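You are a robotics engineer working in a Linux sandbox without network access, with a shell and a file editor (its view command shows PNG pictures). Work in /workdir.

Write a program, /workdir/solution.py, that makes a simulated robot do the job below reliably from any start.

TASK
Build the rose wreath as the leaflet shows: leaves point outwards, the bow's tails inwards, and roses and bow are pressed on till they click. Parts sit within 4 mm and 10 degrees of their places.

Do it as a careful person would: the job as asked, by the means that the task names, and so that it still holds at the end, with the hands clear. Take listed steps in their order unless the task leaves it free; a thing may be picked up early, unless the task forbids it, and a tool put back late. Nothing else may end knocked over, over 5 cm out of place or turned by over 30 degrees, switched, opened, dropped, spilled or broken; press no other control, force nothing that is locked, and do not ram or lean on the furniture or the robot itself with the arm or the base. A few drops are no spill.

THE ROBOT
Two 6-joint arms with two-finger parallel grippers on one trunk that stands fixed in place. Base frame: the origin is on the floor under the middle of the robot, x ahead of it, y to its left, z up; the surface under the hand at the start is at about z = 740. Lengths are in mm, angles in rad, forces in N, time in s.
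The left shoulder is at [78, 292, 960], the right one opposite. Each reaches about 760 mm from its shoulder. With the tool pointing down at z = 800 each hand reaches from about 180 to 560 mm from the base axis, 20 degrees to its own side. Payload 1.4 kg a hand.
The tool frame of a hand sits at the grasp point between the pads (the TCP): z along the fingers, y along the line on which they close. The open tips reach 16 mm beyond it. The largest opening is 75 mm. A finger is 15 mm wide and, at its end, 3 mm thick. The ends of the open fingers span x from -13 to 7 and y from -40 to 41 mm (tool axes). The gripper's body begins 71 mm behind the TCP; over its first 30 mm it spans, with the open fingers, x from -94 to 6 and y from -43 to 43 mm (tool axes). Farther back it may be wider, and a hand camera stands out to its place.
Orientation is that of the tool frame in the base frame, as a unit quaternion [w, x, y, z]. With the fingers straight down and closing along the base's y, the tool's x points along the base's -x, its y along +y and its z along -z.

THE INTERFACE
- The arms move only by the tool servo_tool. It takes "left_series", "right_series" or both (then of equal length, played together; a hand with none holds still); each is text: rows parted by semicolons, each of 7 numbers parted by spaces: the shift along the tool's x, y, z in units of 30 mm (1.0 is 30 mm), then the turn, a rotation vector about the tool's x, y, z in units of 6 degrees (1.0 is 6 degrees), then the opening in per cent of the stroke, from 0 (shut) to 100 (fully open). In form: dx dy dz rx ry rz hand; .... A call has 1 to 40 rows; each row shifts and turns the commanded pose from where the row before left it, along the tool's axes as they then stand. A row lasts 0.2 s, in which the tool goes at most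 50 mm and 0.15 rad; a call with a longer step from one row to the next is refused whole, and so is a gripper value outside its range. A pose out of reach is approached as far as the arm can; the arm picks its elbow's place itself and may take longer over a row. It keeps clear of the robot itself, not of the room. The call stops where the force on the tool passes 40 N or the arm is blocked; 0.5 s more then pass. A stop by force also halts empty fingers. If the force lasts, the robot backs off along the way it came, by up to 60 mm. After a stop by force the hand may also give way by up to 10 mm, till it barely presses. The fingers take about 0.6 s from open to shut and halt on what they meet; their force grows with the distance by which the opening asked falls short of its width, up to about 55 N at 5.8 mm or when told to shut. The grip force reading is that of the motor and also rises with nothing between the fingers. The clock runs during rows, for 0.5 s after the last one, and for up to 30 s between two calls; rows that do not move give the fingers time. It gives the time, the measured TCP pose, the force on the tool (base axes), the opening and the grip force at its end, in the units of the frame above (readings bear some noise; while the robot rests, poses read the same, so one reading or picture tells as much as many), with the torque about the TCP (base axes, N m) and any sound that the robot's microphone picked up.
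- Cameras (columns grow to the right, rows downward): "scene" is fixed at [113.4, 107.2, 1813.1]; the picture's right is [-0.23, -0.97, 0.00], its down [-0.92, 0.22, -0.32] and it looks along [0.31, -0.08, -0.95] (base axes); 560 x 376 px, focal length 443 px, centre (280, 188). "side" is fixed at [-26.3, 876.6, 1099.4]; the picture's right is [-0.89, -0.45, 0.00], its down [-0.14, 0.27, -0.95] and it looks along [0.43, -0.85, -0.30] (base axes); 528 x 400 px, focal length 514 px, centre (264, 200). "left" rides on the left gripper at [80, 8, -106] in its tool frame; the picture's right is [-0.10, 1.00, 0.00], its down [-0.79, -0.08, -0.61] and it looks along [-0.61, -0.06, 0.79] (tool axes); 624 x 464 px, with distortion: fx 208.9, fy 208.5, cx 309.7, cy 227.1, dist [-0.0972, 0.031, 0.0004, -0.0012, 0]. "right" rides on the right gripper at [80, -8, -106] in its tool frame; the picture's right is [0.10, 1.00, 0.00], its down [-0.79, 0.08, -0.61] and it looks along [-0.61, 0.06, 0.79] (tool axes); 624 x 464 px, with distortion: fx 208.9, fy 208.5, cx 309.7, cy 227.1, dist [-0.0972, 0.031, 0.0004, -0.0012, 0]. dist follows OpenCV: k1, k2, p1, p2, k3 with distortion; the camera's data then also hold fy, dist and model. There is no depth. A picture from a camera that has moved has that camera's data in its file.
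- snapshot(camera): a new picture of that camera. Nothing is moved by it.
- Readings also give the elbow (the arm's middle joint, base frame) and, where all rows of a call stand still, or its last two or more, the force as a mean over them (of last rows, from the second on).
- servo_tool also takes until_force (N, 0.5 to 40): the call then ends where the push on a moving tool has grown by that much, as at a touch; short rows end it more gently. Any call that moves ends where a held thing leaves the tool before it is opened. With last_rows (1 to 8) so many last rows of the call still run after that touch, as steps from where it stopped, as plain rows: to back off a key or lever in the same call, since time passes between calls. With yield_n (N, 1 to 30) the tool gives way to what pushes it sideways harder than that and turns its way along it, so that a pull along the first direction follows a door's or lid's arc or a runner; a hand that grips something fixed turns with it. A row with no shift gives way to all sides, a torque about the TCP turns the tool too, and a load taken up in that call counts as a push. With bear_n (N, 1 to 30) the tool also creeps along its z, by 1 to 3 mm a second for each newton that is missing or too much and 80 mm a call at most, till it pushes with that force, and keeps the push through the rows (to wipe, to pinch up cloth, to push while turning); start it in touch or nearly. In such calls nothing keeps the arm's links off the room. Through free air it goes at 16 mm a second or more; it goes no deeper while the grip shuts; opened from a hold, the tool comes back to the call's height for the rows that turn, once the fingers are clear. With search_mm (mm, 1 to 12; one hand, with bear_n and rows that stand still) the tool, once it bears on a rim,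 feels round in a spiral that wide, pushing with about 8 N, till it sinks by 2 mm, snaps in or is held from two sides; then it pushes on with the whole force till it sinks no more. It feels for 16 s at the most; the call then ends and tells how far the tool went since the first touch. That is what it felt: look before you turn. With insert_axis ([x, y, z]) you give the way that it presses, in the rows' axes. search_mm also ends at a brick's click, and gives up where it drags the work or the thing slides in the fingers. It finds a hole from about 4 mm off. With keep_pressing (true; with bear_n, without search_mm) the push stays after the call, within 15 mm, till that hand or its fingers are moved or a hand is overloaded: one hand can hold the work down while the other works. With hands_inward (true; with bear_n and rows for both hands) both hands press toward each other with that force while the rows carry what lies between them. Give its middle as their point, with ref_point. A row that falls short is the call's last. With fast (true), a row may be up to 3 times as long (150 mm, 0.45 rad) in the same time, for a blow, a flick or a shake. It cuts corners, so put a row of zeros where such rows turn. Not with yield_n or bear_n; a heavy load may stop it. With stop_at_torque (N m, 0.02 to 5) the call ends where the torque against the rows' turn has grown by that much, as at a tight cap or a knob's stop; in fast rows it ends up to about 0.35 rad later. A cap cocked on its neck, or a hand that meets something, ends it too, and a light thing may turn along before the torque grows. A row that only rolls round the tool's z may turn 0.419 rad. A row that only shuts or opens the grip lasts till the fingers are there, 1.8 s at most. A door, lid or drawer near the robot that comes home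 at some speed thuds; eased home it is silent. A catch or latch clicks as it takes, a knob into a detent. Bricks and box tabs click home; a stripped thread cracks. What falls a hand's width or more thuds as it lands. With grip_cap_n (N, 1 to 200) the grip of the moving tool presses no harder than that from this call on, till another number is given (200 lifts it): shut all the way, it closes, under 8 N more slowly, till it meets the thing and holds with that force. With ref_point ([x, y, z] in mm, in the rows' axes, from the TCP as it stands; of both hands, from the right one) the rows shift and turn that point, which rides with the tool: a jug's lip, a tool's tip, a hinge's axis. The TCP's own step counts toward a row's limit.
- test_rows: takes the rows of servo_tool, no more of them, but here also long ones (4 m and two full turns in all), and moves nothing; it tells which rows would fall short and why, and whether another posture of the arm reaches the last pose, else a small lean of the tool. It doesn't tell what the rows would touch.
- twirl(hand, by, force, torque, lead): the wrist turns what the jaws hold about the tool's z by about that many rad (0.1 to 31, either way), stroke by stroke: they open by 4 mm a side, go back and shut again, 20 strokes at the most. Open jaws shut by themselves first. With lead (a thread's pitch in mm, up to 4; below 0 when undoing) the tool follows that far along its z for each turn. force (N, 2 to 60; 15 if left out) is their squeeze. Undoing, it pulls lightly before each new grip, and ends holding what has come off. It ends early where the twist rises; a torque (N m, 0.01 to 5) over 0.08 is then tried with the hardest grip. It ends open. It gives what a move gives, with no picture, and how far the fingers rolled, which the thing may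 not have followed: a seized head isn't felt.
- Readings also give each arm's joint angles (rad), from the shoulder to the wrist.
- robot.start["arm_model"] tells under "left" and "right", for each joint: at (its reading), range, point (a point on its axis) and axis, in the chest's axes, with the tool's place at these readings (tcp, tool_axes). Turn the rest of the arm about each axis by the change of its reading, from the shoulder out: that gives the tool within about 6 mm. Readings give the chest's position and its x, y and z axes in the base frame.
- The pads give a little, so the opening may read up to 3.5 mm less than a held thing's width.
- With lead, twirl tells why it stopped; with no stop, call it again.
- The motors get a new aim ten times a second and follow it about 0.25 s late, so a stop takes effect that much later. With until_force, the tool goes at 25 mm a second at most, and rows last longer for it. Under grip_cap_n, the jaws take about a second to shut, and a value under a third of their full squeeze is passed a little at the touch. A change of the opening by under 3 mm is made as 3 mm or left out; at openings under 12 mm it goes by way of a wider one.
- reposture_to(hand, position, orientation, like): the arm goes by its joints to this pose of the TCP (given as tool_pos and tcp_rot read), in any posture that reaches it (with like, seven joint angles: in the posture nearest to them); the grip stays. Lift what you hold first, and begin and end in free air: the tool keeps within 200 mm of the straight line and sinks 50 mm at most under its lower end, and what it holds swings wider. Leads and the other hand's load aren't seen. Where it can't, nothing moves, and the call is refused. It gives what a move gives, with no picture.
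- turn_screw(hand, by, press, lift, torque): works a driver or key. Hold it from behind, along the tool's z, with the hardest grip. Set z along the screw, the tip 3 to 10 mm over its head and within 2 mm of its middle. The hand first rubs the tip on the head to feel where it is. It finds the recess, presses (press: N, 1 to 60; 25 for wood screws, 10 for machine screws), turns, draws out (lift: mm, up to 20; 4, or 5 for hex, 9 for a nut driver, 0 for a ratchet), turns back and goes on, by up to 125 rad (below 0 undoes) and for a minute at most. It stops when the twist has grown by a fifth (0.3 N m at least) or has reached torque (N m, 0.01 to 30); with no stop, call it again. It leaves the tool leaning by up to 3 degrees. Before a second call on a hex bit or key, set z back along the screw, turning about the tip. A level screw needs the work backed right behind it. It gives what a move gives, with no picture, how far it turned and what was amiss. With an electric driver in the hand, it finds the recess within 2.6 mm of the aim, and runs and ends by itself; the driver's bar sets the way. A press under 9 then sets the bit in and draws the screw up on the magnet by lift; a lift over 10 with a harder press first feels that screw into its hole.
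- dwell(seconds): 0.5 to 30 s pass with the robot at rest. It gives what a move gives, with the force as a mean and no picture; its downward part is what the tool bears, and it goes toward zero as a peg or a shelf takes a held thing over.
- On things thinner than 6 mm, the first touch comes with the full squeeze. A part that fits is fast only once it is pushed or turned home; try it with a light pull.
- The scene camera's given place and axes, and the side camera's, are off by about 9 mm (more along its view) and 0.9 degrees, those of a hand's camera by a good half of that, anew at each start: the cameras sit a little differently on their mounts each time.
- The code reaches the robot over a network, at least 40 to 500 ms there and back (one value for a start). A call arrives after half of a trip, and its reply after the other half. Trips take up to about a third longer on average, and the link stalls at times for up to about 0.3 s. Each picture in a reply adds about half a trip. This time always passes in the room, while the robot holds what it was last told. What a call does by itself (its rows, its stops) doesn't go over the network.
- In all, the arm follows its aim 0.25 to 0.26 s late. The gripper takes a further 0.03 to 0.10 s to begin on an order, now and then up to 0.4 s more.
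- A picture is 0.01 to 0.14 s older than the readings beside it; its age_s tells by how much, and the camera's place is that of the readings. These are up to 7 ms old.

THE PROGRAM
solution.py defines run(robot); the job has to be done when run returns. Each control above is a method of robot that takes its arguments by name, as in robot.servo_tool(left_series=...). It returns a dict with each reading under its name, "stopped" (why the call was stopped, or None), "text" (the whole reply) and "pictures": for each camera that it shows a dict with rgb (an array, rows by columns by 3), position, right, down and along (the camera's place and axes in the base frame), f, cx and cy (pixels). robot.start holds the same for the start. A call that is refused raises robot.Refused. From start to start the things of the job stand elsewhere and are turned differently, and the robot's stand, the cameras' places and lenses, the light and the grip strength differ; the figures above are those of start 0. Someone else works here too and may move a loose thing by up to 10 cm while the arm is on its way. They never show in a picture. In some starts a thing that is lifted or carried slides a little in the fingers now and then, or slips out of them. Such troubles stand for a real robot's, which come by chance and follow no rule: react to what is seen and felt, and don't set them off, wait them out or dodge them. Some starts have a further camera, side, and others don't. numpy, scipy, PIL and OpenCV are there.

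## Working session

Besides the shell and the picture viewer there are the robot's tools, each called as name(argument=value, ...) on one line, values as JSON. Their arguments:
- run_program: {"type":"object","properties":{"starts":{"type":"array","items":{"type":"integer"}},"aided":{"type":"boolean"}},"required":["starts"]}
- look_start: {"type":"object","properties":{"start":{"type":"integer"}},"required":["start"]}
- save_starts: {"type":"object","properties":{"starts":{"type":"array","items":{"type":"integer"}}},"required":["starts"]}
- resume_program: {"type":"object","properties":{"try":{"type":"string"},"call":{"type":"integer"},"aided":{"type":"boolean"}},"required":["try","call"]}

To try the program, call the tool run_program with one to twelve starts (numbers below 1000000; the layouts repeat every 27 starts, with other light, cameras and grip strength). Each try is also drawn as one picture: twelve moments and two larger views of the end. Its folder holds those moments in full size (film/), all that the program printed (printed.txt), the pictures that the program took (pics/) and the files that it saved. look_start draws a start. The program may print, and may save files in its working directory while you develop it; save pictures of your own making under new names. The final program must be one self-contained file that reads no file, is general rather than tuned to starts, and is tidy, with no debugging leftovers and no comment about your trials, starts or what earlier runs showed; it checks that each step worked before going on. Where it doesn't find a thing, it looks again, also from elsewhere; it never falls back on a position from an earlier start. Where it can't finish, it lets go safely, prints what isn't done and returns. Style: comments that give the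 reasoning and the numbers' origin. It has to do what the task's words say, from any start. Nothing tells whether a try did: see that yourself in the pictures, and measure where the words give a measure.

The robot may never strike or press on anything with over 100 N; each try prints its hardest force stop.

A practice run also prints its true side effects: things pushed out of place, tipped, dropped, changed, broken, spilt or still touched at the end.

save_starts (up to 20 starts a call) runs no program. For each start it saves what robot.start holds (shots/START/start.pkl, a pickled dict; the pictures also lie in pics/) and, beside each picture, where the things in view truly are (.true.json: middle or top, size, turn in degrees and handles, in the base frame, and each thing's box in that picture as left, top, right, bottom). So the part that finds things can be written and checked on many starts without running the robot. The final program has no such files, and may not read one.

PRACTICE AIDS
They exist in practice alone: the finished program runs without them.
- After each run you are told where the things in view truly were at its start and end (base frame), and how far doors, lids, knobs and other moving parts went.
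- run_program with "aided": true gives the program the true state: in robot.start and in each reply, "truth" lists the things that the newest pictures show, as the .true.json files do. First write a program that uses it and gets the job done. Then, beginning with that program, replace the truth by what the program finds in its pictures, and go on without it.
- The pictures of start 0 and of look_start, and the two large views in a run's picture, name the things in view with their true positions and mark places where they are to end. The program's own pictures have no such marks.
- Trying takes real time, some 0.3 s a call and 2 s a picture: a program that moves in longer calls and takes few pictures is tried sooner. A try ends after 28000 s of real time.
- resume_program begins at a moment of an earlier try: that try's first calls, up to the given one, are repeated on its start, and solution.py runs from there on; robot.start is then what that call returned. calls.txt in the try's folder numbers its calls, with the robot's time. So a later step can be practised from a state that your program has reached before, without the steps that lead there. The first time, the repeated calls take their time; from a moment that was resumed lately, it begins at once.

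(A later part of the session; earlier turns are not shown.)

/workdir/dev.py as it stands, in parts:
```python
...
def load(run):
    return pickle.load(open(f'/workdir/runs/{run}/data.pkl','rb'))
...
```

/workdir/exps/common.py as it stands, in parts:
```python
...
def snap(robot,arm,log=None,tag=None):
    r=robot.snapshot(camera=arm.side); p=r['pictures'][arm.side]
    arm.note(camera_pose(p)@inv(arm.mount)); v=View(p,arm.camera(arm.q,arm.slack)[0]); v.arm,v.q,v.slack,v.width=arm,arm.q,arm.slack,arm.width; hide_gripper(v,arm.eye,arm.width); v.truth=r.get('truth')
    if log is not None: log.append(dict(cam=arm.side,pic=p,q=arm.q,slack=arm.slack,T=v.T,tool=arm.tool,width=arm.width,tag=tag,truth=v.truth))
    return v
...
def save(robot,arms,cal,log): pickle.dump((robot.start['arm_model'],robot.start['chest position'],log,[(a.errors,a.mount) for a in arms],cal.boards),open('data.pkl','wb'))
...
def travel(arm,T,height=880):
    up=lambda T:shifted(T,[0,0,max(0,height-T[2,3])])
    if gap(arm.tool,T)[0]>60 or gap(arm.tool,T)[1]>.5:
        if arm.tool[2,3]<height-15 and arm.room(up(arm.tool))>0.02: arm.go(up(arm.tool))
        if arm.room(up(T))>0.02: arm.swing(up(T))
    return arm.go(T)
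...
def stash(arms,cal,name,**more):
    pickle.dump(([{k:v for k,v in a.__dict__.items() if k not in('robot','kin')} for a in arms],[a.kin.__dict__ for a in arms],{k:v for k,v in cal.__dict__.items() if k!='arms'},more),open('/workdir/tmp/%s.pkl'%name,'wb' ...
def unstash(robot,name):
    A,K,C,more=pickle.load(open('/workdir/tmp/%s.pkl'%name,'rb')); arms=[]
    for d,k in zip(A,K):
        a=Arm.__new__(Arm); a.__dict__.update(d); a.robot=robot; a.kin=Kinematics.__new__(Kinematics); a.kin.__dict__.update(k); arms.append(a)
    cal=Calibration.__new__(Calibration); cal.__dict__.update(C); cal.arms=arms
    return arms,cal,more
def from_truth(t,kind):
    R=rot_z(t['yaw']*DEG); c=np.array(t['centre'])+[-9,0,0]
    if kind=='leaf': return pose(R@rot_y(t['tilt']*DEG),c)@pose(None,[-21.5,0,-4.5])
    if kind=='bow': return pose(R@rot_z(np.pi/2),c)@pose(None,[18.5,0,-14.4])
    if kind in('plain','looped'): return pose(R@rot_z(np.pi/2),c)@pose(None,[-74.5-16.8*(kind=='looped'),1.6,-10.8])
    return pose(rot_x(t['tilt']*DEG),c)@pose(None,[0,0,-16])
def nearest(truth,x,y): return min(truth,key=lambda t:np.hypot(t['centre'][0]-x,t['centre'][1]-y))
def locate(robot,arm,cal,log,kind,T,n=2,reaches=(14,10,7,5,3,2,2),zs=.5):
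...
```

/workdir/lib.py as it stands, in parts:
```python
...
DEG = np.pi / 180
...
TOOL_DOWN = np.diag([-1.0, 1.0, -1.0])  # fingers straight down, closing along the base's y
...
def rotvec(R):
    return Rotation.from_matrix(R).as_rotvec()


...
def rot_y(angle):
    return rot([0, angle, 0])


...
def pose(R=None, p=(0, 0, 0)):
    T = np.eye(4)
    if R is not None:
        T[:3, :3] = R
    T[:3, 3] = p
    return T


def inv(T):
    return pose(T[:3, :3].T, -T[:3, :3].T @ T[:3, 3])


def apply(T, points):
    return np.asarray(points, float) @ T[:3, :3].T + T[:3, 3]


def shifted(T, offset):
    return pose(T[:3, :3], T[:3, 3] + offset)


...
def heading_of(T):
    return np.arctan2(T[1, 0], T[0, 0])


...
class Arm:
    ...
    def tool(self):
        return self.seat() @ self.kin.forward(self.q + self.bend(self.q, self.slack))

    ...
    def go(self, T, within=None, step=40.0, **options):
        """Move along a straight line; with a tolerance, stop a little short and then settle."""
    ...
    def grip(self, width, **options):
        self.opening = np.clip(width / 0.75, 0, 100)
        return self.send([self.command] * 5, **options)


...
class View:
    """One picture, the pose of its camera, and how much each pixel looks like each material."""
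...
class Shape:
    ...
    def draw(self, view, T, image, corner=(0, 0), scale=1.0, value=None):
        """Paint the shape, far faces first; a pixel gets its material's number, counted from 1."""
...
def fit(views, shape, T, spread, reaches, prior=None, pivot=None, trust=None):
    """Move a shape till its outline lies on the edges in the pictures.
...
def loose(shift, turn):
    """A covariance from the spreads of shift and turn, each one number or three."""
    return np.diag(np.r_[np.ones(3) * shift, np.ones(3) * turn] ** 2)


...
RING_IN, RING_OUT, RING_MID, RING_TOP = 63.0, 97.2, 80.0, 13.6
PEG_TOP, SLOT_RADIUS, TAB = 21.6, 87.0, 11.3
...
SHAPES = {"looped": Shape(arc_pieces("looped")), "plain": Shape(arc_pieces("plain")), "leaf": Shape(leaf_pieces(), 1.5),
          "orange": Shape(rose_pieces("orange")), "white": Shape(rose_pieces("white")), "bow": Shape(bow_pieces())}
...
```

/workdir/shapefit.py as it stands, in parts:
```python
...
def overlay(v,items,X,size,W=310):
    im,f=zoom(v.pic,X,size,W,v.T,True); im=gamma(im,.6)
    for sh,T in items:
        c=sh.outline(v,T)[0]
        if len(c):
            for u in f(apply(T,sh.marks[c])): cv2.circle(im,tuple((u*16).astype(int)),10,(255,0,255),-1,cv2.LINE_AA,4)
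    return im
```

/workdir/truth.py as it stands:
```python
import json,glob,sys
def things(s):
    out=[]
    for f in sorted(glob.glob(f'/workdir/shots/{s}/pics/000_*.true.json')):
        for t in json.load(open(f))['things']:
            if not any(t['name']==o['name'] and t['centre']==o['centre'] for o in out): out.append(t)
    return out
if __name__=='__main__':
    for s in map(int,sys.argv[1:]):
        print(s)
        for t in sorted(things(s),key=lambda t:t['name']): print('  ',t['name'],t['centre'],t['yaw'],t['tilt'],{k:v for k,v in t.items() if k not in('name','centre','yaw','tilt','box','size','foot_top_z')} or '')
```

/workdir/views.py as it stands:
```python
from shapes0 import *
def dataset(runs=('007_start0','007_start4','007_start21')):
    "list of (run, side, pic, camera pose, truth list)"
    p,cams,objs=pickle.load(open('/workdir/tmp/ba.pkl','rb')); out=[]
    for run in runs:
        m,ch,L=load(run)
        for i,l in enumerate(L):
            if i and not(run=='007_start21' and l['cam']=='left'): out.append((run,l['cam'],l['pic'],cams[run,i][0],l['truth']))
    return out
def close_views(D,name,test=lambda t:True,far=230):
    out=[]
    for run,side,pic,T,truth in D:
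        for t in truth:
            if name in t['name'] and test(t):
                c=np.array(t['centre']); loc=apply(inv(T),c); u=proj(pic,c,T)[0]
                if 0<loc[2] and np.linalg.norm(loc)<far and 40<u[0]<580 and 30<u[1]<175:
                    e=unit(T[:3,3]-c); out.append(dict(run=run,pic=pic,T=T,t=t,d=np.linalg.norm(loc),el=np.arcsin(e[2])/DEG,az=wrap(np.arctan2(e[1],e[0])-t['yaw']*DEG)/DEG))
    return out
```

```bash
cd /workdir && cat src/e_calib.py exps/common.py build.py
```

```text
# ---------------------------------------------------------------- calibration

def find_board(view, low, high, turns, cell=3.0):
    """The place and turn, within bounds, at which a board best covers the grey in a picture."""
    reach = 190
    xs, ys = np.meshgrid(*(np.arange(a - reach, b + reach, cell) for a, b in zip(low, high)), indexing="ij")
    points = np.dstack([xs, ys, np.full(xs.shape, BOARD_TOP - 2)])
    pixels = view.project(points)
    seen = view.inside(pixels) & (apply(inv(view.T), points)[..., 2] > 30) & (sample(view.hidden, pixels) < 0.5)
    grey = sample(view.material("grey"), pixels)
    wood = ramp(np.hypot(sample(view.red, pixels), sample(view.blue, pixels)), 0.22, 0.12)
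    signed = ((grey - wood) * seen).astype(np.float32)
    span = np.arange(-reach, reach, cell)
    u, v = np.meshgrid(span, span, indexing="ij")
    best = (-np.inf,)
    for turn in turns:
        out = (np.abs(np.dstack([u, v]) @ rot_z(turn)[:2, :2]) - BOARD_HALF).max(2)
        kernel = np.where(np.abs(out) < 24, -np.sign(out), 0.2 * (out < 0)).astype(np.float32)
        score = cv2.matchTemplate(signed, kernel, cv2.TM_CCORR) / np.abs(kernel).sum()
        i, j = np.unravel_index(score.argmax(), score.shape)
        best = max(best, (score[i, j], low[0] + i * cell, low[1] + j * cell, turn))
    return best[0], np.array(best[1:])


def lying(place, z=TABLE):
    return pose(rot_z(place[2]), [place[0], place[1], z])


class Calibration:
    """Learns the arms' errors, and the places of the two boards, from every picture that shows a board's edges."""

    NOISE = loose(0.25, 0.0012)  # of one camera pose, beyond what the errors of Arm explain

    def __init__(self, arms, boards):
        self.arms, self.boards, self.first = arms, np.array(boards), np.array(boards)
        self.sights, self.seats = [], []

    def add(self, view, board, T, H, noise=0.0):
        """Note that a picture shows a board (or, with None, something lying flat) at the pose T."""
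        weight = H @ np.linalg.inv(np.eye(6) + (self.NOISE + noise) @ H)
        self.sights.append((self.arms.index(view.arm), view.q, view.slack, board, inv(view.T) @ T, weight))

    def glance(self, view):
        """A rough sight of each board, which can be had while the errors are still several degrees."""
        for board, place in enumerate(self.boards):
            score, found = find_board(view, place[:2] - 66, place[:2] + 66, place[2] + np.arange(-9, 10, 1.5) * DEG)
            if score > 0.2:
                T = lying(found)
                H = self.information(view, T)
                M = freedoms(T, view.T[:3, 3])
                self.add(view, board, T, H, M @ loose([3, 3, 25], [0.1, 0.1, 0.02]) @ M.T)

    def information(self, view, T):
        points, moves, _, _, lengths, free = match(view, BOARD, T, 2)
        J = np.c_[moves, np.cross(points - view.T[:3, 3], moves)]
        return J.T @ (J * (0.01 * np.minimum(lengths, 6) * free)[:, None])

    def measure(self, view, reaches=(5, 3, 2)):
        for board, place in enumerate(self.boards):
            # A board's side is too dark to tell from its shadow: only the top's edges are trusted.
            T, H, share = fit([view], BOARD, lying(place), loose(reaches[0], 0.004 * reaches[0]), reaches,
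                              pivot=view.T[:3, 3], trust=lambda points, T: apply(inv(T), points)[:, 2] > 13.5)
            if share > 0.35:
                self.add(view, board, T, H)

    def measure_fingers(self, arm, views):
        """Where the camera sits on the hand, from the outline of the open fingers."""
        bare = [View(view.picture, arm.eye) for view in views]
        T, H, share = fit(bare, Shape(fingers(views[0].width)), np.eye(4), loose(4, 0.008), (12, 8, 5, 3, 2, 2),
                          pivot=arm.eye[:3, 3], trust=lambda points, T: points[:, 2] > -48)
        if share > 0.5:
            weight = H @ np.linalg.inv(np.eye(6) + loose(0.15, 0.001) @ H)
            self.seats.append((self.arms.index(arm), inv(T) @ arm.eye, weight))

    def solve(self, rounds=2):
        """Robust least squares over both arms' errors and the boards' places."""
        usual = np.r_[Arm.USUAL, Arm.USUAL, self.first.ravel()]
        spread = np.r_[Arm.SPREAD, Arm.SPREAD, [20, 20, 0.05] * 2]
        for _ in range(rounds):
            x = np.r_[self.arms[0].errors, self.arms[1].errors, self.boards.ravel()]
            H, g = np.diag(spread ** -2.0), (usual - x) / spread ** 2
            self.misses = []  #DEV
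            for number, q, slack, board, seen, weight in self.sights:
                camera, moves = self.arms[number].camera(q, slack)
                T = lying(self.boards[board])
                miss = twist(camera @ seen, T, camera[:3, 3])
                J = np.zeros((6, len(x)))
                J[:, 30 * number:30 * number + 30] = moves
                J[:, 60 + 3 * board:63 + 3 * board] = -freedoms(T, camera[:3, 3])[:, [0, 1, 5]]
                self.misses.append(miss @ weight @ miss)  #DEV
                weight = weight / (1 + miss @ weight @ miss / 12)
                H, g = H + J.T @ weight @ J, g + J.T @ weight @ miss
            for number, eye, weight in self.seats:
                now, own = self.arms[number].eye, slice(30 * number + 24, 30 * number + 30)
                J = freedoms(now, now[:3, 3])
                H[own, own] += J.T @ weight @ J
                g[own] += J.T @ weight @ twist(now, eye, now[:3, 3])
            x = x + np.linalg.solve(H, g)
            self.arms[0].errors, self.arms[1].errors, self.boards = x[:30], x[30:60], x[60:].reshape(2, 3)

    def place(self, view):
        view.T = view.arm.camera(view.q, view.slack)[0]
        view.hidden[:] = 0
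        hide_gripper(view, view.arm.eye, view.width)

    def start(self, views):
        for arm in self.arms:
            self.measure_fingers(arm, [view for view in views if view.arm is arm][:4])
        self.solve()
        for view in views:
            self.place(view)
        for reaches in (None, None, (16, 12, 8, 5), (8, 5, 3, 2), (3, 2, 2)):
            self.sights = []
            for view in views:
                if reaches:
                    self.measure(view, reaches)
                else:
                    self.glance(view)
            self.solve(6)
            for view in views:
                self.place(view)
import pickle,time
def hide(v):
    cv2.fillPoly(v.hidden,[np.array([[232,195],[385,195],[480,290],[430,464],[200,464],[140,290]])],1)
def snap(robot,arm,log=None,tag=None):
    r=robot.snapshot(camera=arm.side); p=r['pictures'][arm.side]
    arm.note(camera_pose(p)@inv(arm.mount)); v=View(p,arm.camera(arm.q,arm.slack)[0]); v.arm,v.q,v.slack,v.width=arm,arm.q,arm.slack,arm.width; hide_gripper(v,arm.eye,arm.width); v.truth=r.get('truth')
    if log is not None: log.append(dict(cam=arm.side,pic=p,q=arm.q,slack=arm.slack,T=v.T,tool=arm.tool,width=arm.width,tag=tag,truth=v.truth))
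    return v
def park(a): a.swing(pose(rot_z(a.sign*0.9)@TOOL_DOWN,[200,a.sign*520,930]))
def looking(arm,target,distance,roll,out=0.,side=0.):
    "tool pose whose camera has the target in the middle of its free view"
    az=np.arctan2(*(target[:2]-arm.kin.foot)[::-1])
    R=rot_z(az)@rot_y(-out)@rot_x(side)@rot_z(roll)@TOOL_DOWN
    return pose(R,target-R@(arm.eye[:3,3]+distance*np.array([-0.2,0,0.98])))
def calibrate(robot,log):
    arms=[Arm(robot,s) for s in('left','right')]
    for a in arms: park(a)
    r=robot.snapshot(camera='scene'); scene=View(r['pictures']['scene']); log.append(dict(cam='scene',pic=r['pictures']['scene'],truth=r.get('truth')))
    boards=[find_board(scene,(300,130),(600,560),np.arange(-24,25,2)*DEG)[1],find_board(scene,(300,-380),(600,-60),np.arange(-24,25,2)*DEG)[1]]
    cal=Calibration(arms,boards); views=[]
    for a,own,other in((arms[0],*boards),(arms[1],*boards[::-1])):
        mid=(own+other)/2
        for place,d,roll,out,side in((own,340,0,.25,0),(own,290,1.5,.45,.2),(own,330,.7,.1,-.3),(own,260,-.6,.55,.1),(own,330,-1.5,.2,.3),(mid,300,-.8,.3,-.25),(mid,250,.1,.1,0),(mid,330,1.3,.5,.15)):
            for extra in np.arange(0,.8,.1):
                T=looking(a,np.r_[place[:2],TABLE],d,roll*a.sign,out+extra,side*a.sign)
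                if a.room(T)>0.1: break
            else: print('skip'); continue
            a.swing(T); views.append(snap(robot,a,log,'cal'))
        park(a)
    t=time.process_time(); cal.start(views); print('cal',len(cal.sights),len(cal.seats),np.median(cal.misses).round(1),np.max(cal.misses).round(1),cal.boards.round(2).tolist())
    for l,v in zip(log[1:],views): l['T']=v.T
    for a in (): print((a.errors[:6]/DEG).round(1),a.errors[18:21].round(1),(a.errors[21:24]*1000).round(0),a.errors[24:27].round(1),(a.errors[27:]*1000).round(0))
    return arms,cal,r.get('truth')
def save(robot,arms,cal,log): pickle.dump((robot.start['arm_model'],robot.start['chest position'],log,[(a.errors,a.mount) for a in arms],cal.boards),open('data.pkl','wb'))
HAND=np.array([[x,y,z] for x,y,z in [(7,40,16),(7,-40,16),(-5,40,16),(-5,-40,16),(-94,60,-60),(-94,-60,-60),(9,62,-62),(9,-62,-62),(95,20,-95),(95,-20,-95),(-80,30,-200),(-10,30,-200),(-80,-30,-200),(-10,-30,-200)]],float)
def orientations(arm,target,outs,sides,rolls):
    az=np.arctan2(*(target[:2]-arm.kin.foot)[::-1]); g=np.array(np.meshgrid(outs,sides,rolls)).reshape(3,-1)
    return Rotation.from_euler('ZYXZ'[:3],np.c_[np.full(g.shape[1],az),-g[0],g[1]]).as_matrix()@Rotation.from_euler('z',g[2]).as_matrix()@TOOL_DOWN
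def stack(R,p):
    T=np.zeros((len(R),4,4)); T[:,:3,:3]=R; T[:,:3,3]=p; T[:,3,3]=1; return T
def viewpoints(arm,target,distance,floor=800):
    R=orientations(arm,target,np.arange(-.5,1.1,.2),np.arange(-.9,.91,.3),np.arange(-1.9,2,.38))
    T=np.concatenate([stack(R,target-R@(arm.eye[:3,3]+distance*unit(np.array([a,b,1.])))) for a in(-.3,0) for b in(-.5,0,.5)])
    P=HAND@T[:,:3,:3].transpose(0,2,1)+T[:,None,:3,3]
    ok=(arm.room(T)>0.1)&(P[...,2].min(1)>floor)&(P[...,0].max(1)<670)&(P[...,1].min(1)>-480)&(P[...,0].min(1)>170)
    return T[ok]
def travel(arm,T,height=880):
    up=lambda T:shifted(T,[0,0,max(0,height-T[2,3])])
    if gap(arm.tool,T)[0]>60 or gap(arm.tool,T)[1]>.5:
        if arm.tool[2,3]<height-15 and arm.room(up(arm.tool))>0.02: arm.go(up(arm.tool))
        if arm.room(up(T))>0.02: arm.swing(up(T))
    return arm.go(T)
def allround(robot,arm,cal,log,target,tag,distance=170,n=8):
    T=viewpoints(arm,target,distance); e=unit((T@arm.eye)[:,:3,3]-target); got=[]
    for k in range(n if len(T) else 0):
        d=np.min([np.linalg.norm(e-g,axis=1) for g in got],0)-.5*np.abs(e[:,2]-.65) if got else e[:,2]
        i=d.argmax(); got.append(e[i]); travel(arm,T[i]); v=snap(robot,arm,log,tag); log[-1]['target']=target; cal.measure(v); cal.solve(1)
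np.set_printoptions(precision=1,suppress=True,linewidth=200)
def stash(arms,cal,name,**more):
    pickle.dump(([{k:v for k,v in a.__dict__.items() if k not in('robot','kin')} for a in arms],[a.kin.__dict__ for a in arms],{k:v for k,v in cal.__dict__.items() if k!='arms'},more),open('/workdir/tmp/%s.pkl'%name,'wb'))
def unstash(robot,name):
    A,K,C,more=pickle.load(open('/workdir/tmp/%s.pkl'%name,'rb')); arms=[]
    for d,k in zip(A,K):
        a=Arm.__new__(Arm); a.__dict__.update(d); a.robot=robot; a.kin=Kinematics.__new__(Kinematics); a.kin.__dict__.update(k); arms.append(a)
    cal=Calibration.__new__(Calibration); cal.__dict__.update(C); cal.arms=arms
    return arms,cal,more
def from_truth(t,kind):
    R=rot_z(t['yaw']*DEG); c=np.array(t['centre'])+[-9,0,0]
    if kind=='leaf': return pose(R@rot_y(t['tilt']*DEG),c)@pose(None,[-21.5,0,-4.5])
    if kind=='bow': return pose(R@rot_z(np.pi/2),c)@pose(None,[18.5,0,-14.4])
    if kind in('plain','looped'): return pose(R@rot_z(np.pi/2),c)@pose(None,[-74.5-16.8*(kind=='looped'),1.6,-10.8])
    return pose(rot_x(t['tilt']*DEG),c)@pose(None,[0,0,-16])
def nearest(truth,x,y): return min(truth,key=lambda t:np.hypot(t['centre'][0]-x,t['centre'][1]-y))
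def locate(robot,arm,cal,log,kind,T,n=2,reaches=(14,10,7,5,3,2,2),zs=.5):
    sh=SHAPES[kind]; c=apply(T,sh.middle); P=viewpoints(arm,c,170); e=unit((P@arm.eye)[:,:3,3]-c); vs=[]; first=None
    for k in range(n):
        i=(e[:,2]-.1*np.abs(arm.posture(P)-arm.q).max(1)).argmax() if k==0 else (-np.abs(e@first-.8)-.1*np.abs(arm.posture(P)-arm.q).max(1)).argmax(); first=e[i]
        travel(arm,P[i]); v=snap(robot,arm,log,kind); cal.measure(v); vs.append(v)
    cal.solve(1)
    for v in vs: cal.place(v)
    T,H,share=fit(vs,sh,T,loose([8,8,zs],[.01,.01,.1]),reaches)
    return T,share
def pic(robot,arm,log,tag): return snap(robot,arm,log,tag)
import glob,sys
src=''
for f in sorted(glob.glob('/workdir/src/*.py')): src+=open(f).read().rstrip('\n')+'\n\n\n'
for f in sys.argv[1:]: src+=open(f).read().rstrip('\n')+'\n\n\n'
open('/workdir/solution.py','w').write(src.rstrip('\n')+'\n')
compile(src,'solution.py','exec')
lib=''.join(open(f).read()+'\n\n' for f in sorted(glob.glob('/workdir/src/*.py')))
open('/workdir/lib.py','w').write(lib)
```

resume_program(try="013_start0", call=37, aided=true)

```text
start 0: the program ran to its end; ended at 435 s after 208 calls; force stops 0; side effects: none; picture: runs/014_start0/film.png
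truly, at the start (base frame, mm): looped wreath arc middle [584.0, 93.0, 751.0], turned -84.0 degrees; plain wreath arc middle [593.0, 306.0, 757.0], turned -77.0 degrees; plain wreath arc middle [460.0, 399.0, 765.0], turned -90.0 degrees; plain wreath arc middle [370.0, 463.0, 765.0], turned -108.0 degrees; leaf sprig middle [457.0, 239.0, 742.0], turned 67.0 degrees; leaf sprig middle [477.0, -160.0, 759.0], turned 0.0 degrees; leaf sprig middle [280.0, -104.0, 749.0], turned 7.0 degrees; leaf sprig middle [616.0, -58.0, 742.0], turned 74.0 degrees; leaf sprig middle [603.0, -300.0, 742.0], turned -58.0 degrees; wreath rose middle [343.0, 71.0, 756.0], turned -41.0 degrees; wreath rose middle [365.0, -329.0, 756.0], turned 51.0 degrees; wreath rose middle [402.0, -160.0, 770.0], turned -90.0 degrees; wreath rose middle [354.0, -253.0, 770.0], turned -13.0 degrees; wreath rose middle [266.0, -32.0, 756.0], turned 49.0 degrees; wreath rose middle [267.0, -286.0, 756.0], turned 55.0 degrees; satin bow middle [298.0, 231.0, 754.0], turned -148.0 degrees
truly, at the end (base frame, mm): looped wreath arc middle [584.0, 93.0, 751.0], turned -84.0 degrees; plain wreath arc middle [593.0, 306.0, 757.0], turned -77.0 degrees; plain wreath arc middle [460.0, 399.0, 765.0], turned -90.0 degrees; plain wreath arc middle [370.0, 463.0, 765.0], turned -108.0 degrees; leaf sprig middle [457.0, 239.0, 742.0], turned 67.0 degrees; leaf sprig middle [477.0, -161.0, 759.0], turned -3.0 degrees; leaf sprig middle [280.0, -104.0, 749.0], turned 7.0 degrees; leaf sprig middle [616.0, -58.0, 742.0], turned 74.0 degrees; leaf sprig middle [603.0, -300.0, 742.0], turned -58.0 degrees; wreath rose middle [343.0, 71.0, 756.0], turned -44.0 degrees; wreath rose middle [365.0, -329.0, 756.0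], turned 51.0 degrees; wreath rose middle [402.0, -160.0, 770.0], turned -90.0 degrees; wreath rose middle [354.0, -253.0, 770.0], turned -13.0 degrees; wreath rose middle [266.0, -32.0, 756.0], turned 49.0 degrees; wreath rose middle [267.0, -286.0, 756.0], turned 55.0 degrees; satin bow middle [297.0, 232.0, 754.0], turned -149.0 degrees
 stopped in row 14 (left hand): the force on the tool changed by as much as was asked; the commanded pose now lies on the row's line, as far along as the tool got tool [424.3  96.4 755.7] cmd-read [-10.1   6.5 -22.1] [0.  0.2 2.3]
  up [ -0.8 -33.1 -17.4  12.1  -0.9   1.6]
 stopped in row 13 (left hand): the force on the tool changed by as much as was asked; the commanded pose now lies on the row's line, as far along as the tool got tool [420.   99.4 755.7] cmd-read [ -8.1  -1.7 -21.9] [-0.8  0.3  0.3]
  up [ -0.4 -35.5 -11.5   6.7  -0.1   0. ]
rose [332.2  73.1 739.9] 0.6952352336440314
  rose42 at [ 0.1 -0.1 42.6] stop None f [0.2 0.1 1.9] width 34.8 3.2
  rose37 at [-1.   1.1 37. ] stop None f [ 1.4 -0.5  0.9] width 42.4 2.4
  rose32 at [ 0.3  0.  32.1] stop None f [ 0.6  0.4 -1.6] width 42.0 6.7
  rose22 at [ 0.5 -0.2 22.3] stop None f [-0.3  0.9 -2.5] width 42.0 6.3
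bow [297.8 217.  739.5] -57.55586133703978 0.9024171927237352
  loops36 at [-0.6 -0.4 35.5] stop None f [ 2.1 -1.  -2.1] width 61.2 5.5
  loops26 at [-0.4 -0.6 24.2] stop None f [0.3 0.3 2.2] width 61.6 6.4
  knot38 at [ 0.  -0.8 38.1] stop None f [-0.7 -0.2  1.3] width 17.2 4.2
  knot33 at [-1.6 -1.  31.4] stop None f [ 0.4 -1.3  2.5] width 17.6 6.1
leaf [ 444.2 -160.3  754.6] -0.13497225511695093 0.6343981911633152
0.6232186001189105
  leaf-6 at [-6.1  0.3 17.7] stop None f [-5.1 -2.3  0.6] width 22.4 6.3
  leaf-2 at [-1.9  0.  18.2] stop None f [-2.7 -1.4 -1. ] width 28.8 2.5
  leaf2 at [ 2.5 -0.4 17.5] stop None f [-2.8 -1.6  0.3] width 33.2 2.1
  leaf8 at [ 6.8 -0.8 17.5] stop None f [ 1.3  0.5 -0.4] width 36.4 7.0
  leaf20 at [20.2 -0.3 17.5] stop None f [-2.6 -1.3  0. ] width 37.2 4.8
```

View /workdir/start0/pics/000_scene.png

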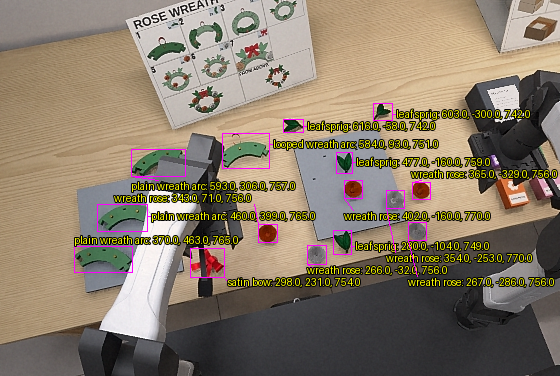

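```bash
cd /workdir
cat dev.py shapes0.py | head -60; cat shapefit.py | head -40; python3 - <<'E'
import json
t=json.load(open('/workdir/shots/0/pics/000_scene.true.json')) if __import__('os').path.exists('/workdir/shots/0/pics/000_scene.true.json') else None
print(str(t)[:1200])
E
python3 truth.py 0
```

```text
from lib import *
import pickle,glob,json
from montage import montage
from plot import panel
np.set_printoptions(precision=2,suppress=True,linewidth=200)
def load(run):
    return pickle.load(open(f'/workdir/runs/{run}/data.pkl','rb'))
def bgr(rgb): return np.ascontiguousarray(rgb[...,::-1])
def KD(p): return np.array([[p['f'],0,p['cx']],[0,p.get('fy',p['f']),p['cy']],[0,0,1]]),np.array(p.get('dist',[0]*5),float)
def camT(p):
    return pose(Rotation.from_matrix(np.array([p['right'],p['down'],p['along']]).T).as_matrix(),p['position'])
def proj(p,X,T=None):
    T=camT(p) if T is None else T
    return cv2.projectPoints(apply(inv(T),np.reshape(X,(-1,3))),np.zeros(3),np.zeros(3),*KD(p))[0].reshape(-1,2)
def zoom(p,X,size,W=400,T=None,ret=False):
    "virtual upright view centred on X, size mm across"
    T=camT(p) if T is None else T
    d=np.array(X)-T[:3,3]; D=np.linalg.norm(d); z=d/D
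    up=UP if abs(z[2])<0.97 else T[:3,1]
    x=unit(np.cross(z,up)); y=np.cross(z,x)
    R=np.array([x,y,z])@T[:3,:3]; F=W*D/size
    K2=np.array([[F,0,W/2],[0,F,W/2],[0,0,1]])
    m1,m2=cv2.initUndistortRectifyMap(*KD(p),R,K2,(W,W),cv2.CV_32FC1)
    im=cv2.remap(bgr(p['rgb']),m1,m2,cv2.INTER_CUBIC)
    if ret: return im,lambda P:(lambda c:c[:,:2]/c[:,2:]*F+W/2)((np.reshape(P,(-1,3))-T[:3,3])@np.array([x,y,z]).T)
    return im
def box_dir(p,box,T=None):
    T=camT(p) if T is None else T
    u=cv2.undistortPoints(np.array([[[(box[0]+box[2])/2,(box[1]+box[3])/2]]],float),*KD(p)).ravel()
    return T[:3,:3]@unit(np.r_[u,1])
def gamma(im,g=0.6): return (255*(im/255.)**g).astype(np.uint8)
from dev import *
from scipy.spatial import ConvexHull
def hull(material,points):
    points=np.array(points,float); h=ConvexHull(points); F=h.simplices.copy()
    flip=(np.cross(points[F[:,1]]-points[F[:,0]],points[F[:,2]]-points[F[:,0]])*h.equations[:,:3]).sum(1)<0
    F[flip]=F[flip][:,::-1]
    return material,points,F
def box(material,lo,hi): return hull(material,[[x,y,z] for x in(lo[0],hi[0]) for y in(lo[1],hi[1]) for z in(lo[2],hi[2])])
def board(w=260,h=230): 
    return Shape([('grey',np.array([[-w/2,-h/2,0],[w/2,-h/2,0],[w/2,h/2,0],[-w/2,h/2,0]]),[[0,1,2],[0,2,3]])],6)
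def show(view,items,scale=2,reach=0,flip=True):
    im=cv2.resize(bgr(view.rgb.astype(np.uint8)),None,fx=scale,fy=scale,interpolation=cv2.INTER_CUBIC)
    im[cv2.resize(view.hidden,None,fx=scale,fy=scale)>0.5]//=2
    for sh,T in items:
        c,px,n,m=sh.outline(view,T)
        for p in px: cv2.circle(im,tuple((((p+.5)*scale-.5)*16).astype(int)),12,(255,0,255),-1,cv2.LINE_AA,4)
    return im[::-1,::-1] if flip else im
from views import *
def crop_view(pic,T,X,half=70):
    "small View round the projected point (saves memory)"
    full=View(pic,T); cv2.fillPoly(full.hidden,[np.array([[232,195],[385,195],[480,290],[430,464],[200,464],[140,290]])],1)
    u=full.project(X).round().astype(int); lo=np.maximum(u-half,0); hi=u+half; s=np.s_[lo[1]:hi[1],lo[0]:hi[0]]
    for n in('rgb','hidden','red','blue','light'): setattr(full,n,getattr(full,n)[s].copy())
    full.centre=full.centre-lo; full.size=np.array(full.rgb.shape[1::-1]); full.pic=pic; return full
def shapefit(make,P,obs,objs,reaches,free_after=2,spacing=1.0,cam=0.35):
    "P: name->(value,sigma); obs: list of (view,key); objs: key->dict(T,S,prior(optional fn))"
    names=list(P); p={n:P[n][0] for n in names}; n=len(names); oi={k:n+6*i for i,k in enumerate(objs)}; ci=n+6*len(objs); N=ci+3*len(obs)
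    for o in objs.values(): o['T0']=o['T'].copy()
    for v,k in obs: v.T0=v.T.copy()
    for it,reach in enumerate(reaches):
        sh=Shape(make(p),spacing); a,b,s=sh.abs
        D=np.array([(lambda V:V[a]*(1-s[:,None])+V[b]*s[:,None])((np.vstack([x[1] for x in make({**p,m:p[m]+1e-4})])-sh.vertices)/1e-4) for m in names]).transpose(1,2,0)
        H=np.zeros((N,N)); g=np.zeros(N); sd=np.array([P[m][1] for m in names])*(0.1 if it<free_after else 1); H[:n,:n]=np.diag(sd**-2.); g[:n]=np.array([P[m][0]-p[m] for m in names])/sd**2; res=[]
        for k,o in objs.items():
            i=oi[k]+np.arange(6); W=np.linalg.inv(o['S']); H[np.ix_(i,i)]+=W; g[i]+=W@twist(o['T'],o['T0'],o['T'][:3,3])
        for j,(v,k) in enumerate(obs):
            T=objs[k]['T']; c=ci+3*j+np.arange(3); H[c,c]+=cam**-2; g[c]+=(v.T0-v.T)[:3,3]/cam**2
            X,G,r,cl,ln,fr=match(v,sh,T,reach)
            if len(X)<5: continue
            w=0.1*cl*ln/((reach/4)**2+r**2); J=np.c_[np.einsum('ni,nik->nk',G@T[:3,:3],D[sh.chosen]),G,np.cross(X-T[:3,3],G),-G]; i=np.r_[np.arange(n),oi[k]+np.arange(6),c]
            H[np.ix_(i,i)]+=J.T@(J*w[:,None]); g[i]+=J.T@(w*r); res+=list(r[w>0])
        d=np.linalg.solve(H,g)
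        for i,m in enumerate(names): p[m]+=d[i]
        for k,o in objs.items(): o['T']=nudge(o['T'],d[oi[k]:oi[k]+6],o['T'][:3,3])
        for j,(v,k) in enumerate(obs): v.T=shifted(v.T,d[ci+3*j:ci+3*j+3])
    sd=np.sqrt(np.diag(np.linalg.inv(H)))
    print('res',np.median(np.abs(res)).round(3),len(res),' '.join('%s=%.2f(%.2f)'%(m,p[m],sd[i]) for i,m in enumerate(names)))
    return p,Shape(make(p),spacing)
def overlay(v,items,X,size,W=310):
    im,f=zoom(v.pic,X,size,W,v.T,True); im=gamma(im,.6)
    for sh,T in items:
        c=sh.outline(v,T)[0]
        if len(c):
            for u in f(apply(T,sh.marks[c])): cv2.circle(im,tuple((u*16).astype(int)),10,(255,0,255),-1,cv2.LINE_AA,4)
    return im
{'time_s': 0.0, 'things': [{'name': 'looped wreath arc', 'centre': [584.0, 93.0, 751.0], 'size': [139.0, 88.0, 22.0], 'yaw': -84.0, 'tilt': 0, 'foot_top_z': [740.0, 762.0], 'box': [222, 133, 269, 168]}, {'name': 'plain wreath arc', 'centre': [593.0, 306.0, 757.0], 'size': [139.0, 55.0, 22.0], 'yaw': -77.0, 'tilt': 11, 'foot_top_z': [736.0, 778.0], 'box': [131, 149, 185, 176]}, {'name': 'plain wreath arc', 'centre': [460.0, 399.0, 765.0], 'size': [139.0, 55.0, 22.0], 'yaw': -90.0, 'tilt': 0, 'foot_top_z': [754.0, 775.0], 'box': [97, 204, 147, 231]}, {'name': 'plain wreath arc', 'centre': [370.0, 463.0, 765.0], 'size': [139.0, 55.0, 22.0], 'yaw': -108.0, 'tilt': 0, 'foot_top_z': [754.0, 775.0], 'box': [74, 246, 132, 272]}, {'name': 'leaf sprig', 'centre': [457.0, 239.0, 742.0], 'size': [47.0, 38.0, 32.0], 'yaw': 67.0, 'tilt': 34, 'foot_top_z': [716.0, 768.0]}, {'name': 'leaf sprig', 'centre': [477.0, -160.0, 759.0], 'size': [47.0, 38.0, 32.0], 'yaw': 0.0, 'tilt': 3, 'foot_top_z': [742.0, 776.0], 'box': [336, 152, 352, 173]}, {'name': 'leaf sprig', 'centre': [280.0, -104.0, 749.0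], 'size': [47.0, 38.0, 32.0], 'yaw': 7.0, 'tilt': 18, 'foot_top_z': [726.0, 771.0], 'box': [333, 230, 351,
0
   leaf sprig [457.0, 239.0, 742.0] 67.0 34 
   leaf sprig [477.0, -160.0, 759.0] 0.0 3 
   leaf sprig [280.0, -104.0, 749.0] 7.0 18 
   leaf sprig [616.0, -58.0, 742.0] 74.0 34 
   leaf sprig [603.0, -300.0, 742.0] -58.0 34 
   looped wreath arc [584.0, 93.0, 751.0] -84.0 0 
   plain wreath arc [593.0, 306.0, 757.0] -77.0 11 
   plain wreath arc [460.0, 399.0, 765.0] -90.0 0 
   plain wreath arc [370.0, 463.0, 765.0] -108.0 0 
   satin bow [298.0, 231.0, 754.0] -148.0 0 
   wreath rose [343.0, 71.0, 756.0] -41.0 0 
   wreath rose [365.0, -329.0, 756.0] 51.0 0 
   wreath rose [402.0, -160.0, 770.0] -90.0 0 
   wreath rose [354.0, -253.0, 770.0] -13.0 0 
   wreath rose [266.0, -32.0, 756.0] 49.0 0 
   wreath rose [267.0, -286.0, 756.0] 55.0 0 
```

```bash
cd /workdir && cat >> exps/common.py <<'E'
def resync(a):
    if a.reply['stopped']: a.command=a.read
def hide_shape(v,sh,T):
    m=sh.draw(v,T,np.zeros(v.hidden.shape,np.uint8),value=1); v.hidden=np.maximum(v.hidden,cv2.dilate(m,np.ones((5,5),np.uint8)).astype(np.float32))
def inhand(robot,a,log,kind,G,s=(2,.1),reaches=(8,5,3,2,2),tag='inhand'):
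    v=snap(robot,a,log,tag); T,H,share=fit([v],SHAPES[kind],a.tool@G,loose(*s),reaches); G2=inv(a.tool)@T; log[-1]['items']=[(kind,T)]
    d=inv(G)@G2; print('  ',tag,'move',d[:3,3],rotvec(d[:3,:3])/DEG,'share %.2f'%share,'w',a.width); return G2,v
def rel(a,G,S): d=inv(S)@a.tool@G; return np.r_[d[:3,3],rotvec(d[:3,:3])/DEG]
def say(r): return r['text'][:r['text'].find('clock')].strip()[:400]+str({k:v for k,v in r.items() if 'sound' in k} or '')
E
cat > exps/e12.py <<'E'
def run(robot):
    log=[]; arms,cal,more=unstash(robot,'s0'); truth=more['truth']; L,R=arms; a=L
    A,s=locate(robot,L,cal,log,'plain',from_truth(nearest(truth,460,399),'plain')); print('arc',A[:3,3],heading_of(A)/DEG,s); log[-1]['items']=log[-2]['items']=[('plain',A)]
    P,s=locate(robot,L,cal,log,'leaf',from_truth(nearest(truth,457,239),'leaf')); print('leaf',P[:3,3],heading_of(P)/DEG,s); log[-1]['items']=log[-2]['items']=[('leaf',P)]
    Rg=rot_y(-17*DEG)@TOOL_DOWN; g=pose(Rg,np.array([24,0,17.3])-Rg@[-1,0,9]); G=inv(g); T=P@g
    print('tip',apply(T,[[7,0,16],[-6,0,16]])[:,2])
    a.grip(55); travel(a,T@pose(None,[0,0,-40])); a.go(T,1,step=10); G=inv(a.tool)@P; a.grip(0); print(a.width)
    G,v=inhand(robot,a,log,'leaf',G,tag='gripped')
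    a.go(shifted(T,[0,0,60])); G,v=inhand(robot,a,log,'leaf',G,tag='lifted')
    S=A@pose(None,[SLOT_RADIUS,0,RING_TOP])
    travel(a,shifted(S,[0,0,40])@inv(G)); a.go(shifted(S,[0,0,TAB+4])@inv(G),.8); print(rel(a,G,S))
    G,v=inhand(robot,a,log,'leaf',G,s=(.5,.02),reaches=(3,2,2),tag='hover'); hide_shape(v,SHAPES['leaf'],a.tool@G)
    A2,H,share=fit([v],SHAPES['plain'],A,loose([1,1,.3],[.005,.005,.02]),(3,2,2)); print('arc',(inv(A)@A2)[:3,3],share); log[-1]['items']+=[('plain',A2)]
    stash(arms,cal,'s1',G=G,A=A2,truth=truth); save(robot,arms,cal,log)
E
cat > seen.py <<'E'
import sys
from shapefit import *
# seen.py run size first last [tag] : zoomed overlays of logged pictures that have items
run=sys.argv[1]; size=float(sys.argv[2]); log=load(run)[2]; ims=[]
sel=[l for l in log if l.get('items')][int(sys.argv[3]) if len(sys.argv)>3 else 0:int(sys.argv[4]) if len(sys.argv)>4 else None]
for l in sel:
    v=View(l['pic'],l['T']); v.pic=l['pic']; k,T=l['items'][0]
    X=apply(T,l.get('focus',SHAPES[k].middle))
    im=overlay(v,[(SHAPES[k],T) for k,T in l['items']],X,size,390); cv2.putText(im,str(l['tag']),(4,16),0,.5,(0,255,255),1); ims.append(im)
while len(ims)%4: ims.append(0*ims[0])
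cv2.imwrite('/workdir/tmp/seen.png',np.vstack([np.hstack(ims[i:i+4]) for i in range(0,len(ims),4)]))
E
python3 build.py exps/common.py exps/e12.py
```

```text
(no output)
```

resume_program(try="013_start0", call=37, aided=true)

```text
start 0: the program ran to its end; ended at 144 s after 42 calls; force stops 0; side effects: wreath sprig0 is still touched; picture: runs/015_start0/film.png
truly, at the start (base frame, mm): looped wreath arc middle [584.0, 93.0, 751.0], turned -84.0 degrees; plain wreath arc middle [593.0, 306.0, 757.0], turned -77.0 degrees; plain wreath arc middle [460.0, 399.0, 765.0], turned -90.0 degrees; plain wreath arc middle [370.0, 463.0, 765.0], turned -108.0 degrees; leaf sprig middle [457.0, 239.0, 742.0], turned 67.0 degrees; leaf sprig middle [477.0, -160.0, 759.0], turned 0.0 degrees; leaf sprig middle [280.0, -104.0, 749.0], turned 7.0 degrees; leaf sprig middle [616.0, -58.0, 742.0], turned 74.0 degrees; leaf sprig middle [603.0, -300.0, 742.0], turned -58.0 degrees; wreath rose middle [343.0, 71.0, 756.0], turned -41.0 degrees; wreath rose middle [365.0, -329.0, 756.0], turned 51.0 degrees; wreath rose middle [402.0, -160.0, 770.0], turned -90.0 degrees; wreath rose middle [354.0, -253.0, 770.0], turned -13.0 degrees; wreath rose middle [266.0, -32.0, 756.0], turned 49.0 degrees; wreath rose middle [267.0, -286.0, 756.0], turned 55.0 degrees; satin bow middle [298.0, 231.0, 754.0], turned -148.0 degrees
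truly, at the end (base frame, mm): looped wreath arc middle [584.0, 93.0, 751.0], turned -84.0 degrees; plain wreath arc middle [593.0, 306.0, 757.0], turned -77.0 degrees; plain wreath arc middle [460.0, 399.0, 765.0], turned -90.0 degrees; plain wreath arc middle [370.0, 463.0, 765.0], turned -108.0 degrees; leaf sprig middle [497.0, 400.0, 787.0], turned 0.0 degrees; leaf sprig middle [477.0, -160.0, 759.0], turned 0.0 degrees; leaf sprig middle [280.0, -104.0, 749.0], turned 7.0 degrees; leaf sprig middle [616.0, -58.0, 742.0], turned 74.0 degrees; leaf sprig middle [603.0, -300.0, 742.0], turned -58.0 degrees; wreath rose middle [343.0, 71.0, 756.0], turned -41.0 degrees; wreath rose middle [365.0, -329.0, 756.0], turned 51.0 degrees; wreath rose middle [402.0, -160.0, 770.0], turned -90.0 degrees; wreath rose middle [354.0, -253.0, 770.0], turned -13.0 degrees; wreath rose middle [266.0, -32.0, 756.0], turned 49.0 degrees; wreath rose middle [267.0, -286.0, 756.0], turned 55.0 degrees; satin bow middle [298.0, 231.0, 754.0], turned -148.0 degrees
arc [380.7 402.1 754.1] -0.2242489564102926 0.8363187017959242
leaf [439.3 221.2 749.8] 67.2049663634105 0.7262308117769816
tip [746.4 742.7]
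36.4
   gripped move [ 0.5  0.6 -1.1] [ 0.7 -2.  -0.5] share 0.87 w 36.4
   lifted move [ 0.3 -0.2 -0.3] [-0.4 -0.  -0.2] share 0.89 w 36.4
[ 0.2 -0.3 15.1  0.1 -0.1 -0.2]
   hover move [-0.1  0.  -0.1] [-0.   0.1  0.1] share 0.71 w 36.4
arc [ 0.6 -0.3  0.6] 0.8458526684834535
```

```bash
cd /workdir && export OMP_NUM_THREADS=1 && python3 seen.py 015_start0 80 && tail -3 runs/015_start0/calls.txt | cut -c1-150
```

```text
77 142.3 s servo_tool
78 143.8 s servo_tool
79 143.9 s snapshot
```

View /workdir/tmp/seen.png

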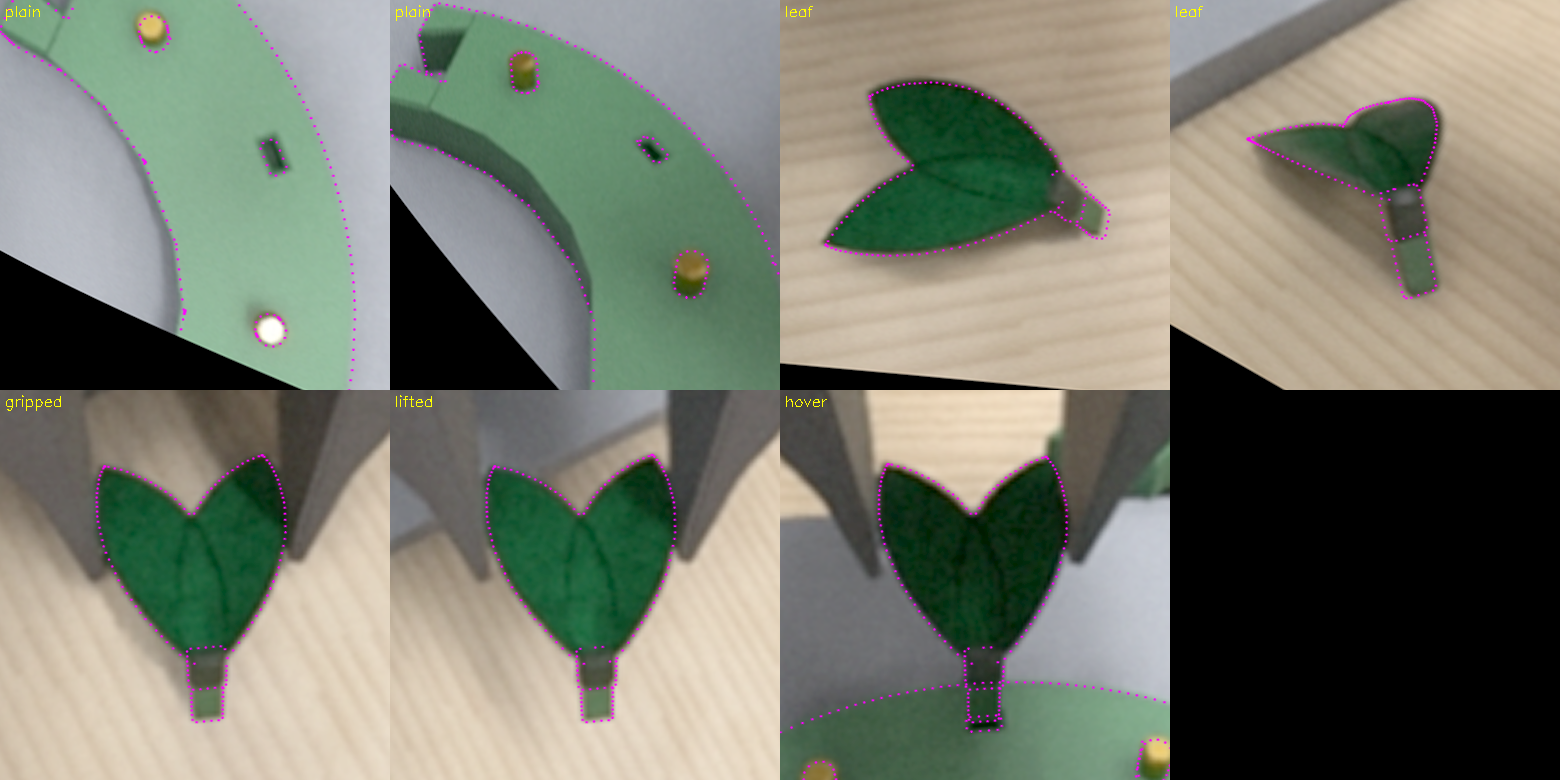

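```bash
cd /workdir && cat > exps/e13.py <<'E'
def run(robot):
    log=[]; arms,cal,more=unstash(robot,'s1'); G,A=more['G'],more['A']; L,R=arms; a=L
    S=A@pose(None,[SLOT_RADIUS,0,RING_TOP])
    for off in((0,0),(0,1.2),(1.2,0),(-1.2,0),(0,-2),(2,0),(-2,0)):
        a.go(shifted(S,[*off,TAB+2])@inv(G),.6); r0=rel(a,G,S)
        r=a.go(shifted(S,[*off,TAB-4])@inv(G),step=1); print('off',off,r0[:3],'->',rel(a,G,S),a.force,say(r))
        G,v=inhand(robot,a,log,'leaf',G,s=(1,.1),reaches=(5,3,2,2),tag=str(off)); hide_shape(v,SHAPES['leaf'],a.tool@G)
        A2,H,share=fit([v],SHAPES['plain'],A,loose([1,1,.3],[.005,.005,.02]),(3,2,2)); log[-1]['items']+=[('plain',A2)]; log[-1]['focus']=[0,0,0]
        S=A2@pose(None,[SLOT_RADIUS,0,RING_TOP]); print('   arc',(inv(A)@A2)[:3,3],'tip',apply(inv(S)@a.tool@G,[0,0,-TAB]))
        a.go(shifted(a.tool,[0,0,12]),step=3)
        G,v=inhand(robot,a,log,'leaf',G,s=(1,.1),reaches=(5,3,2,2),tag='up'); log.pop()
    save(robot,arms,cal,log)
E
python3 build.py exps/common.py exps/e13.py
```

```text
(no output)
```

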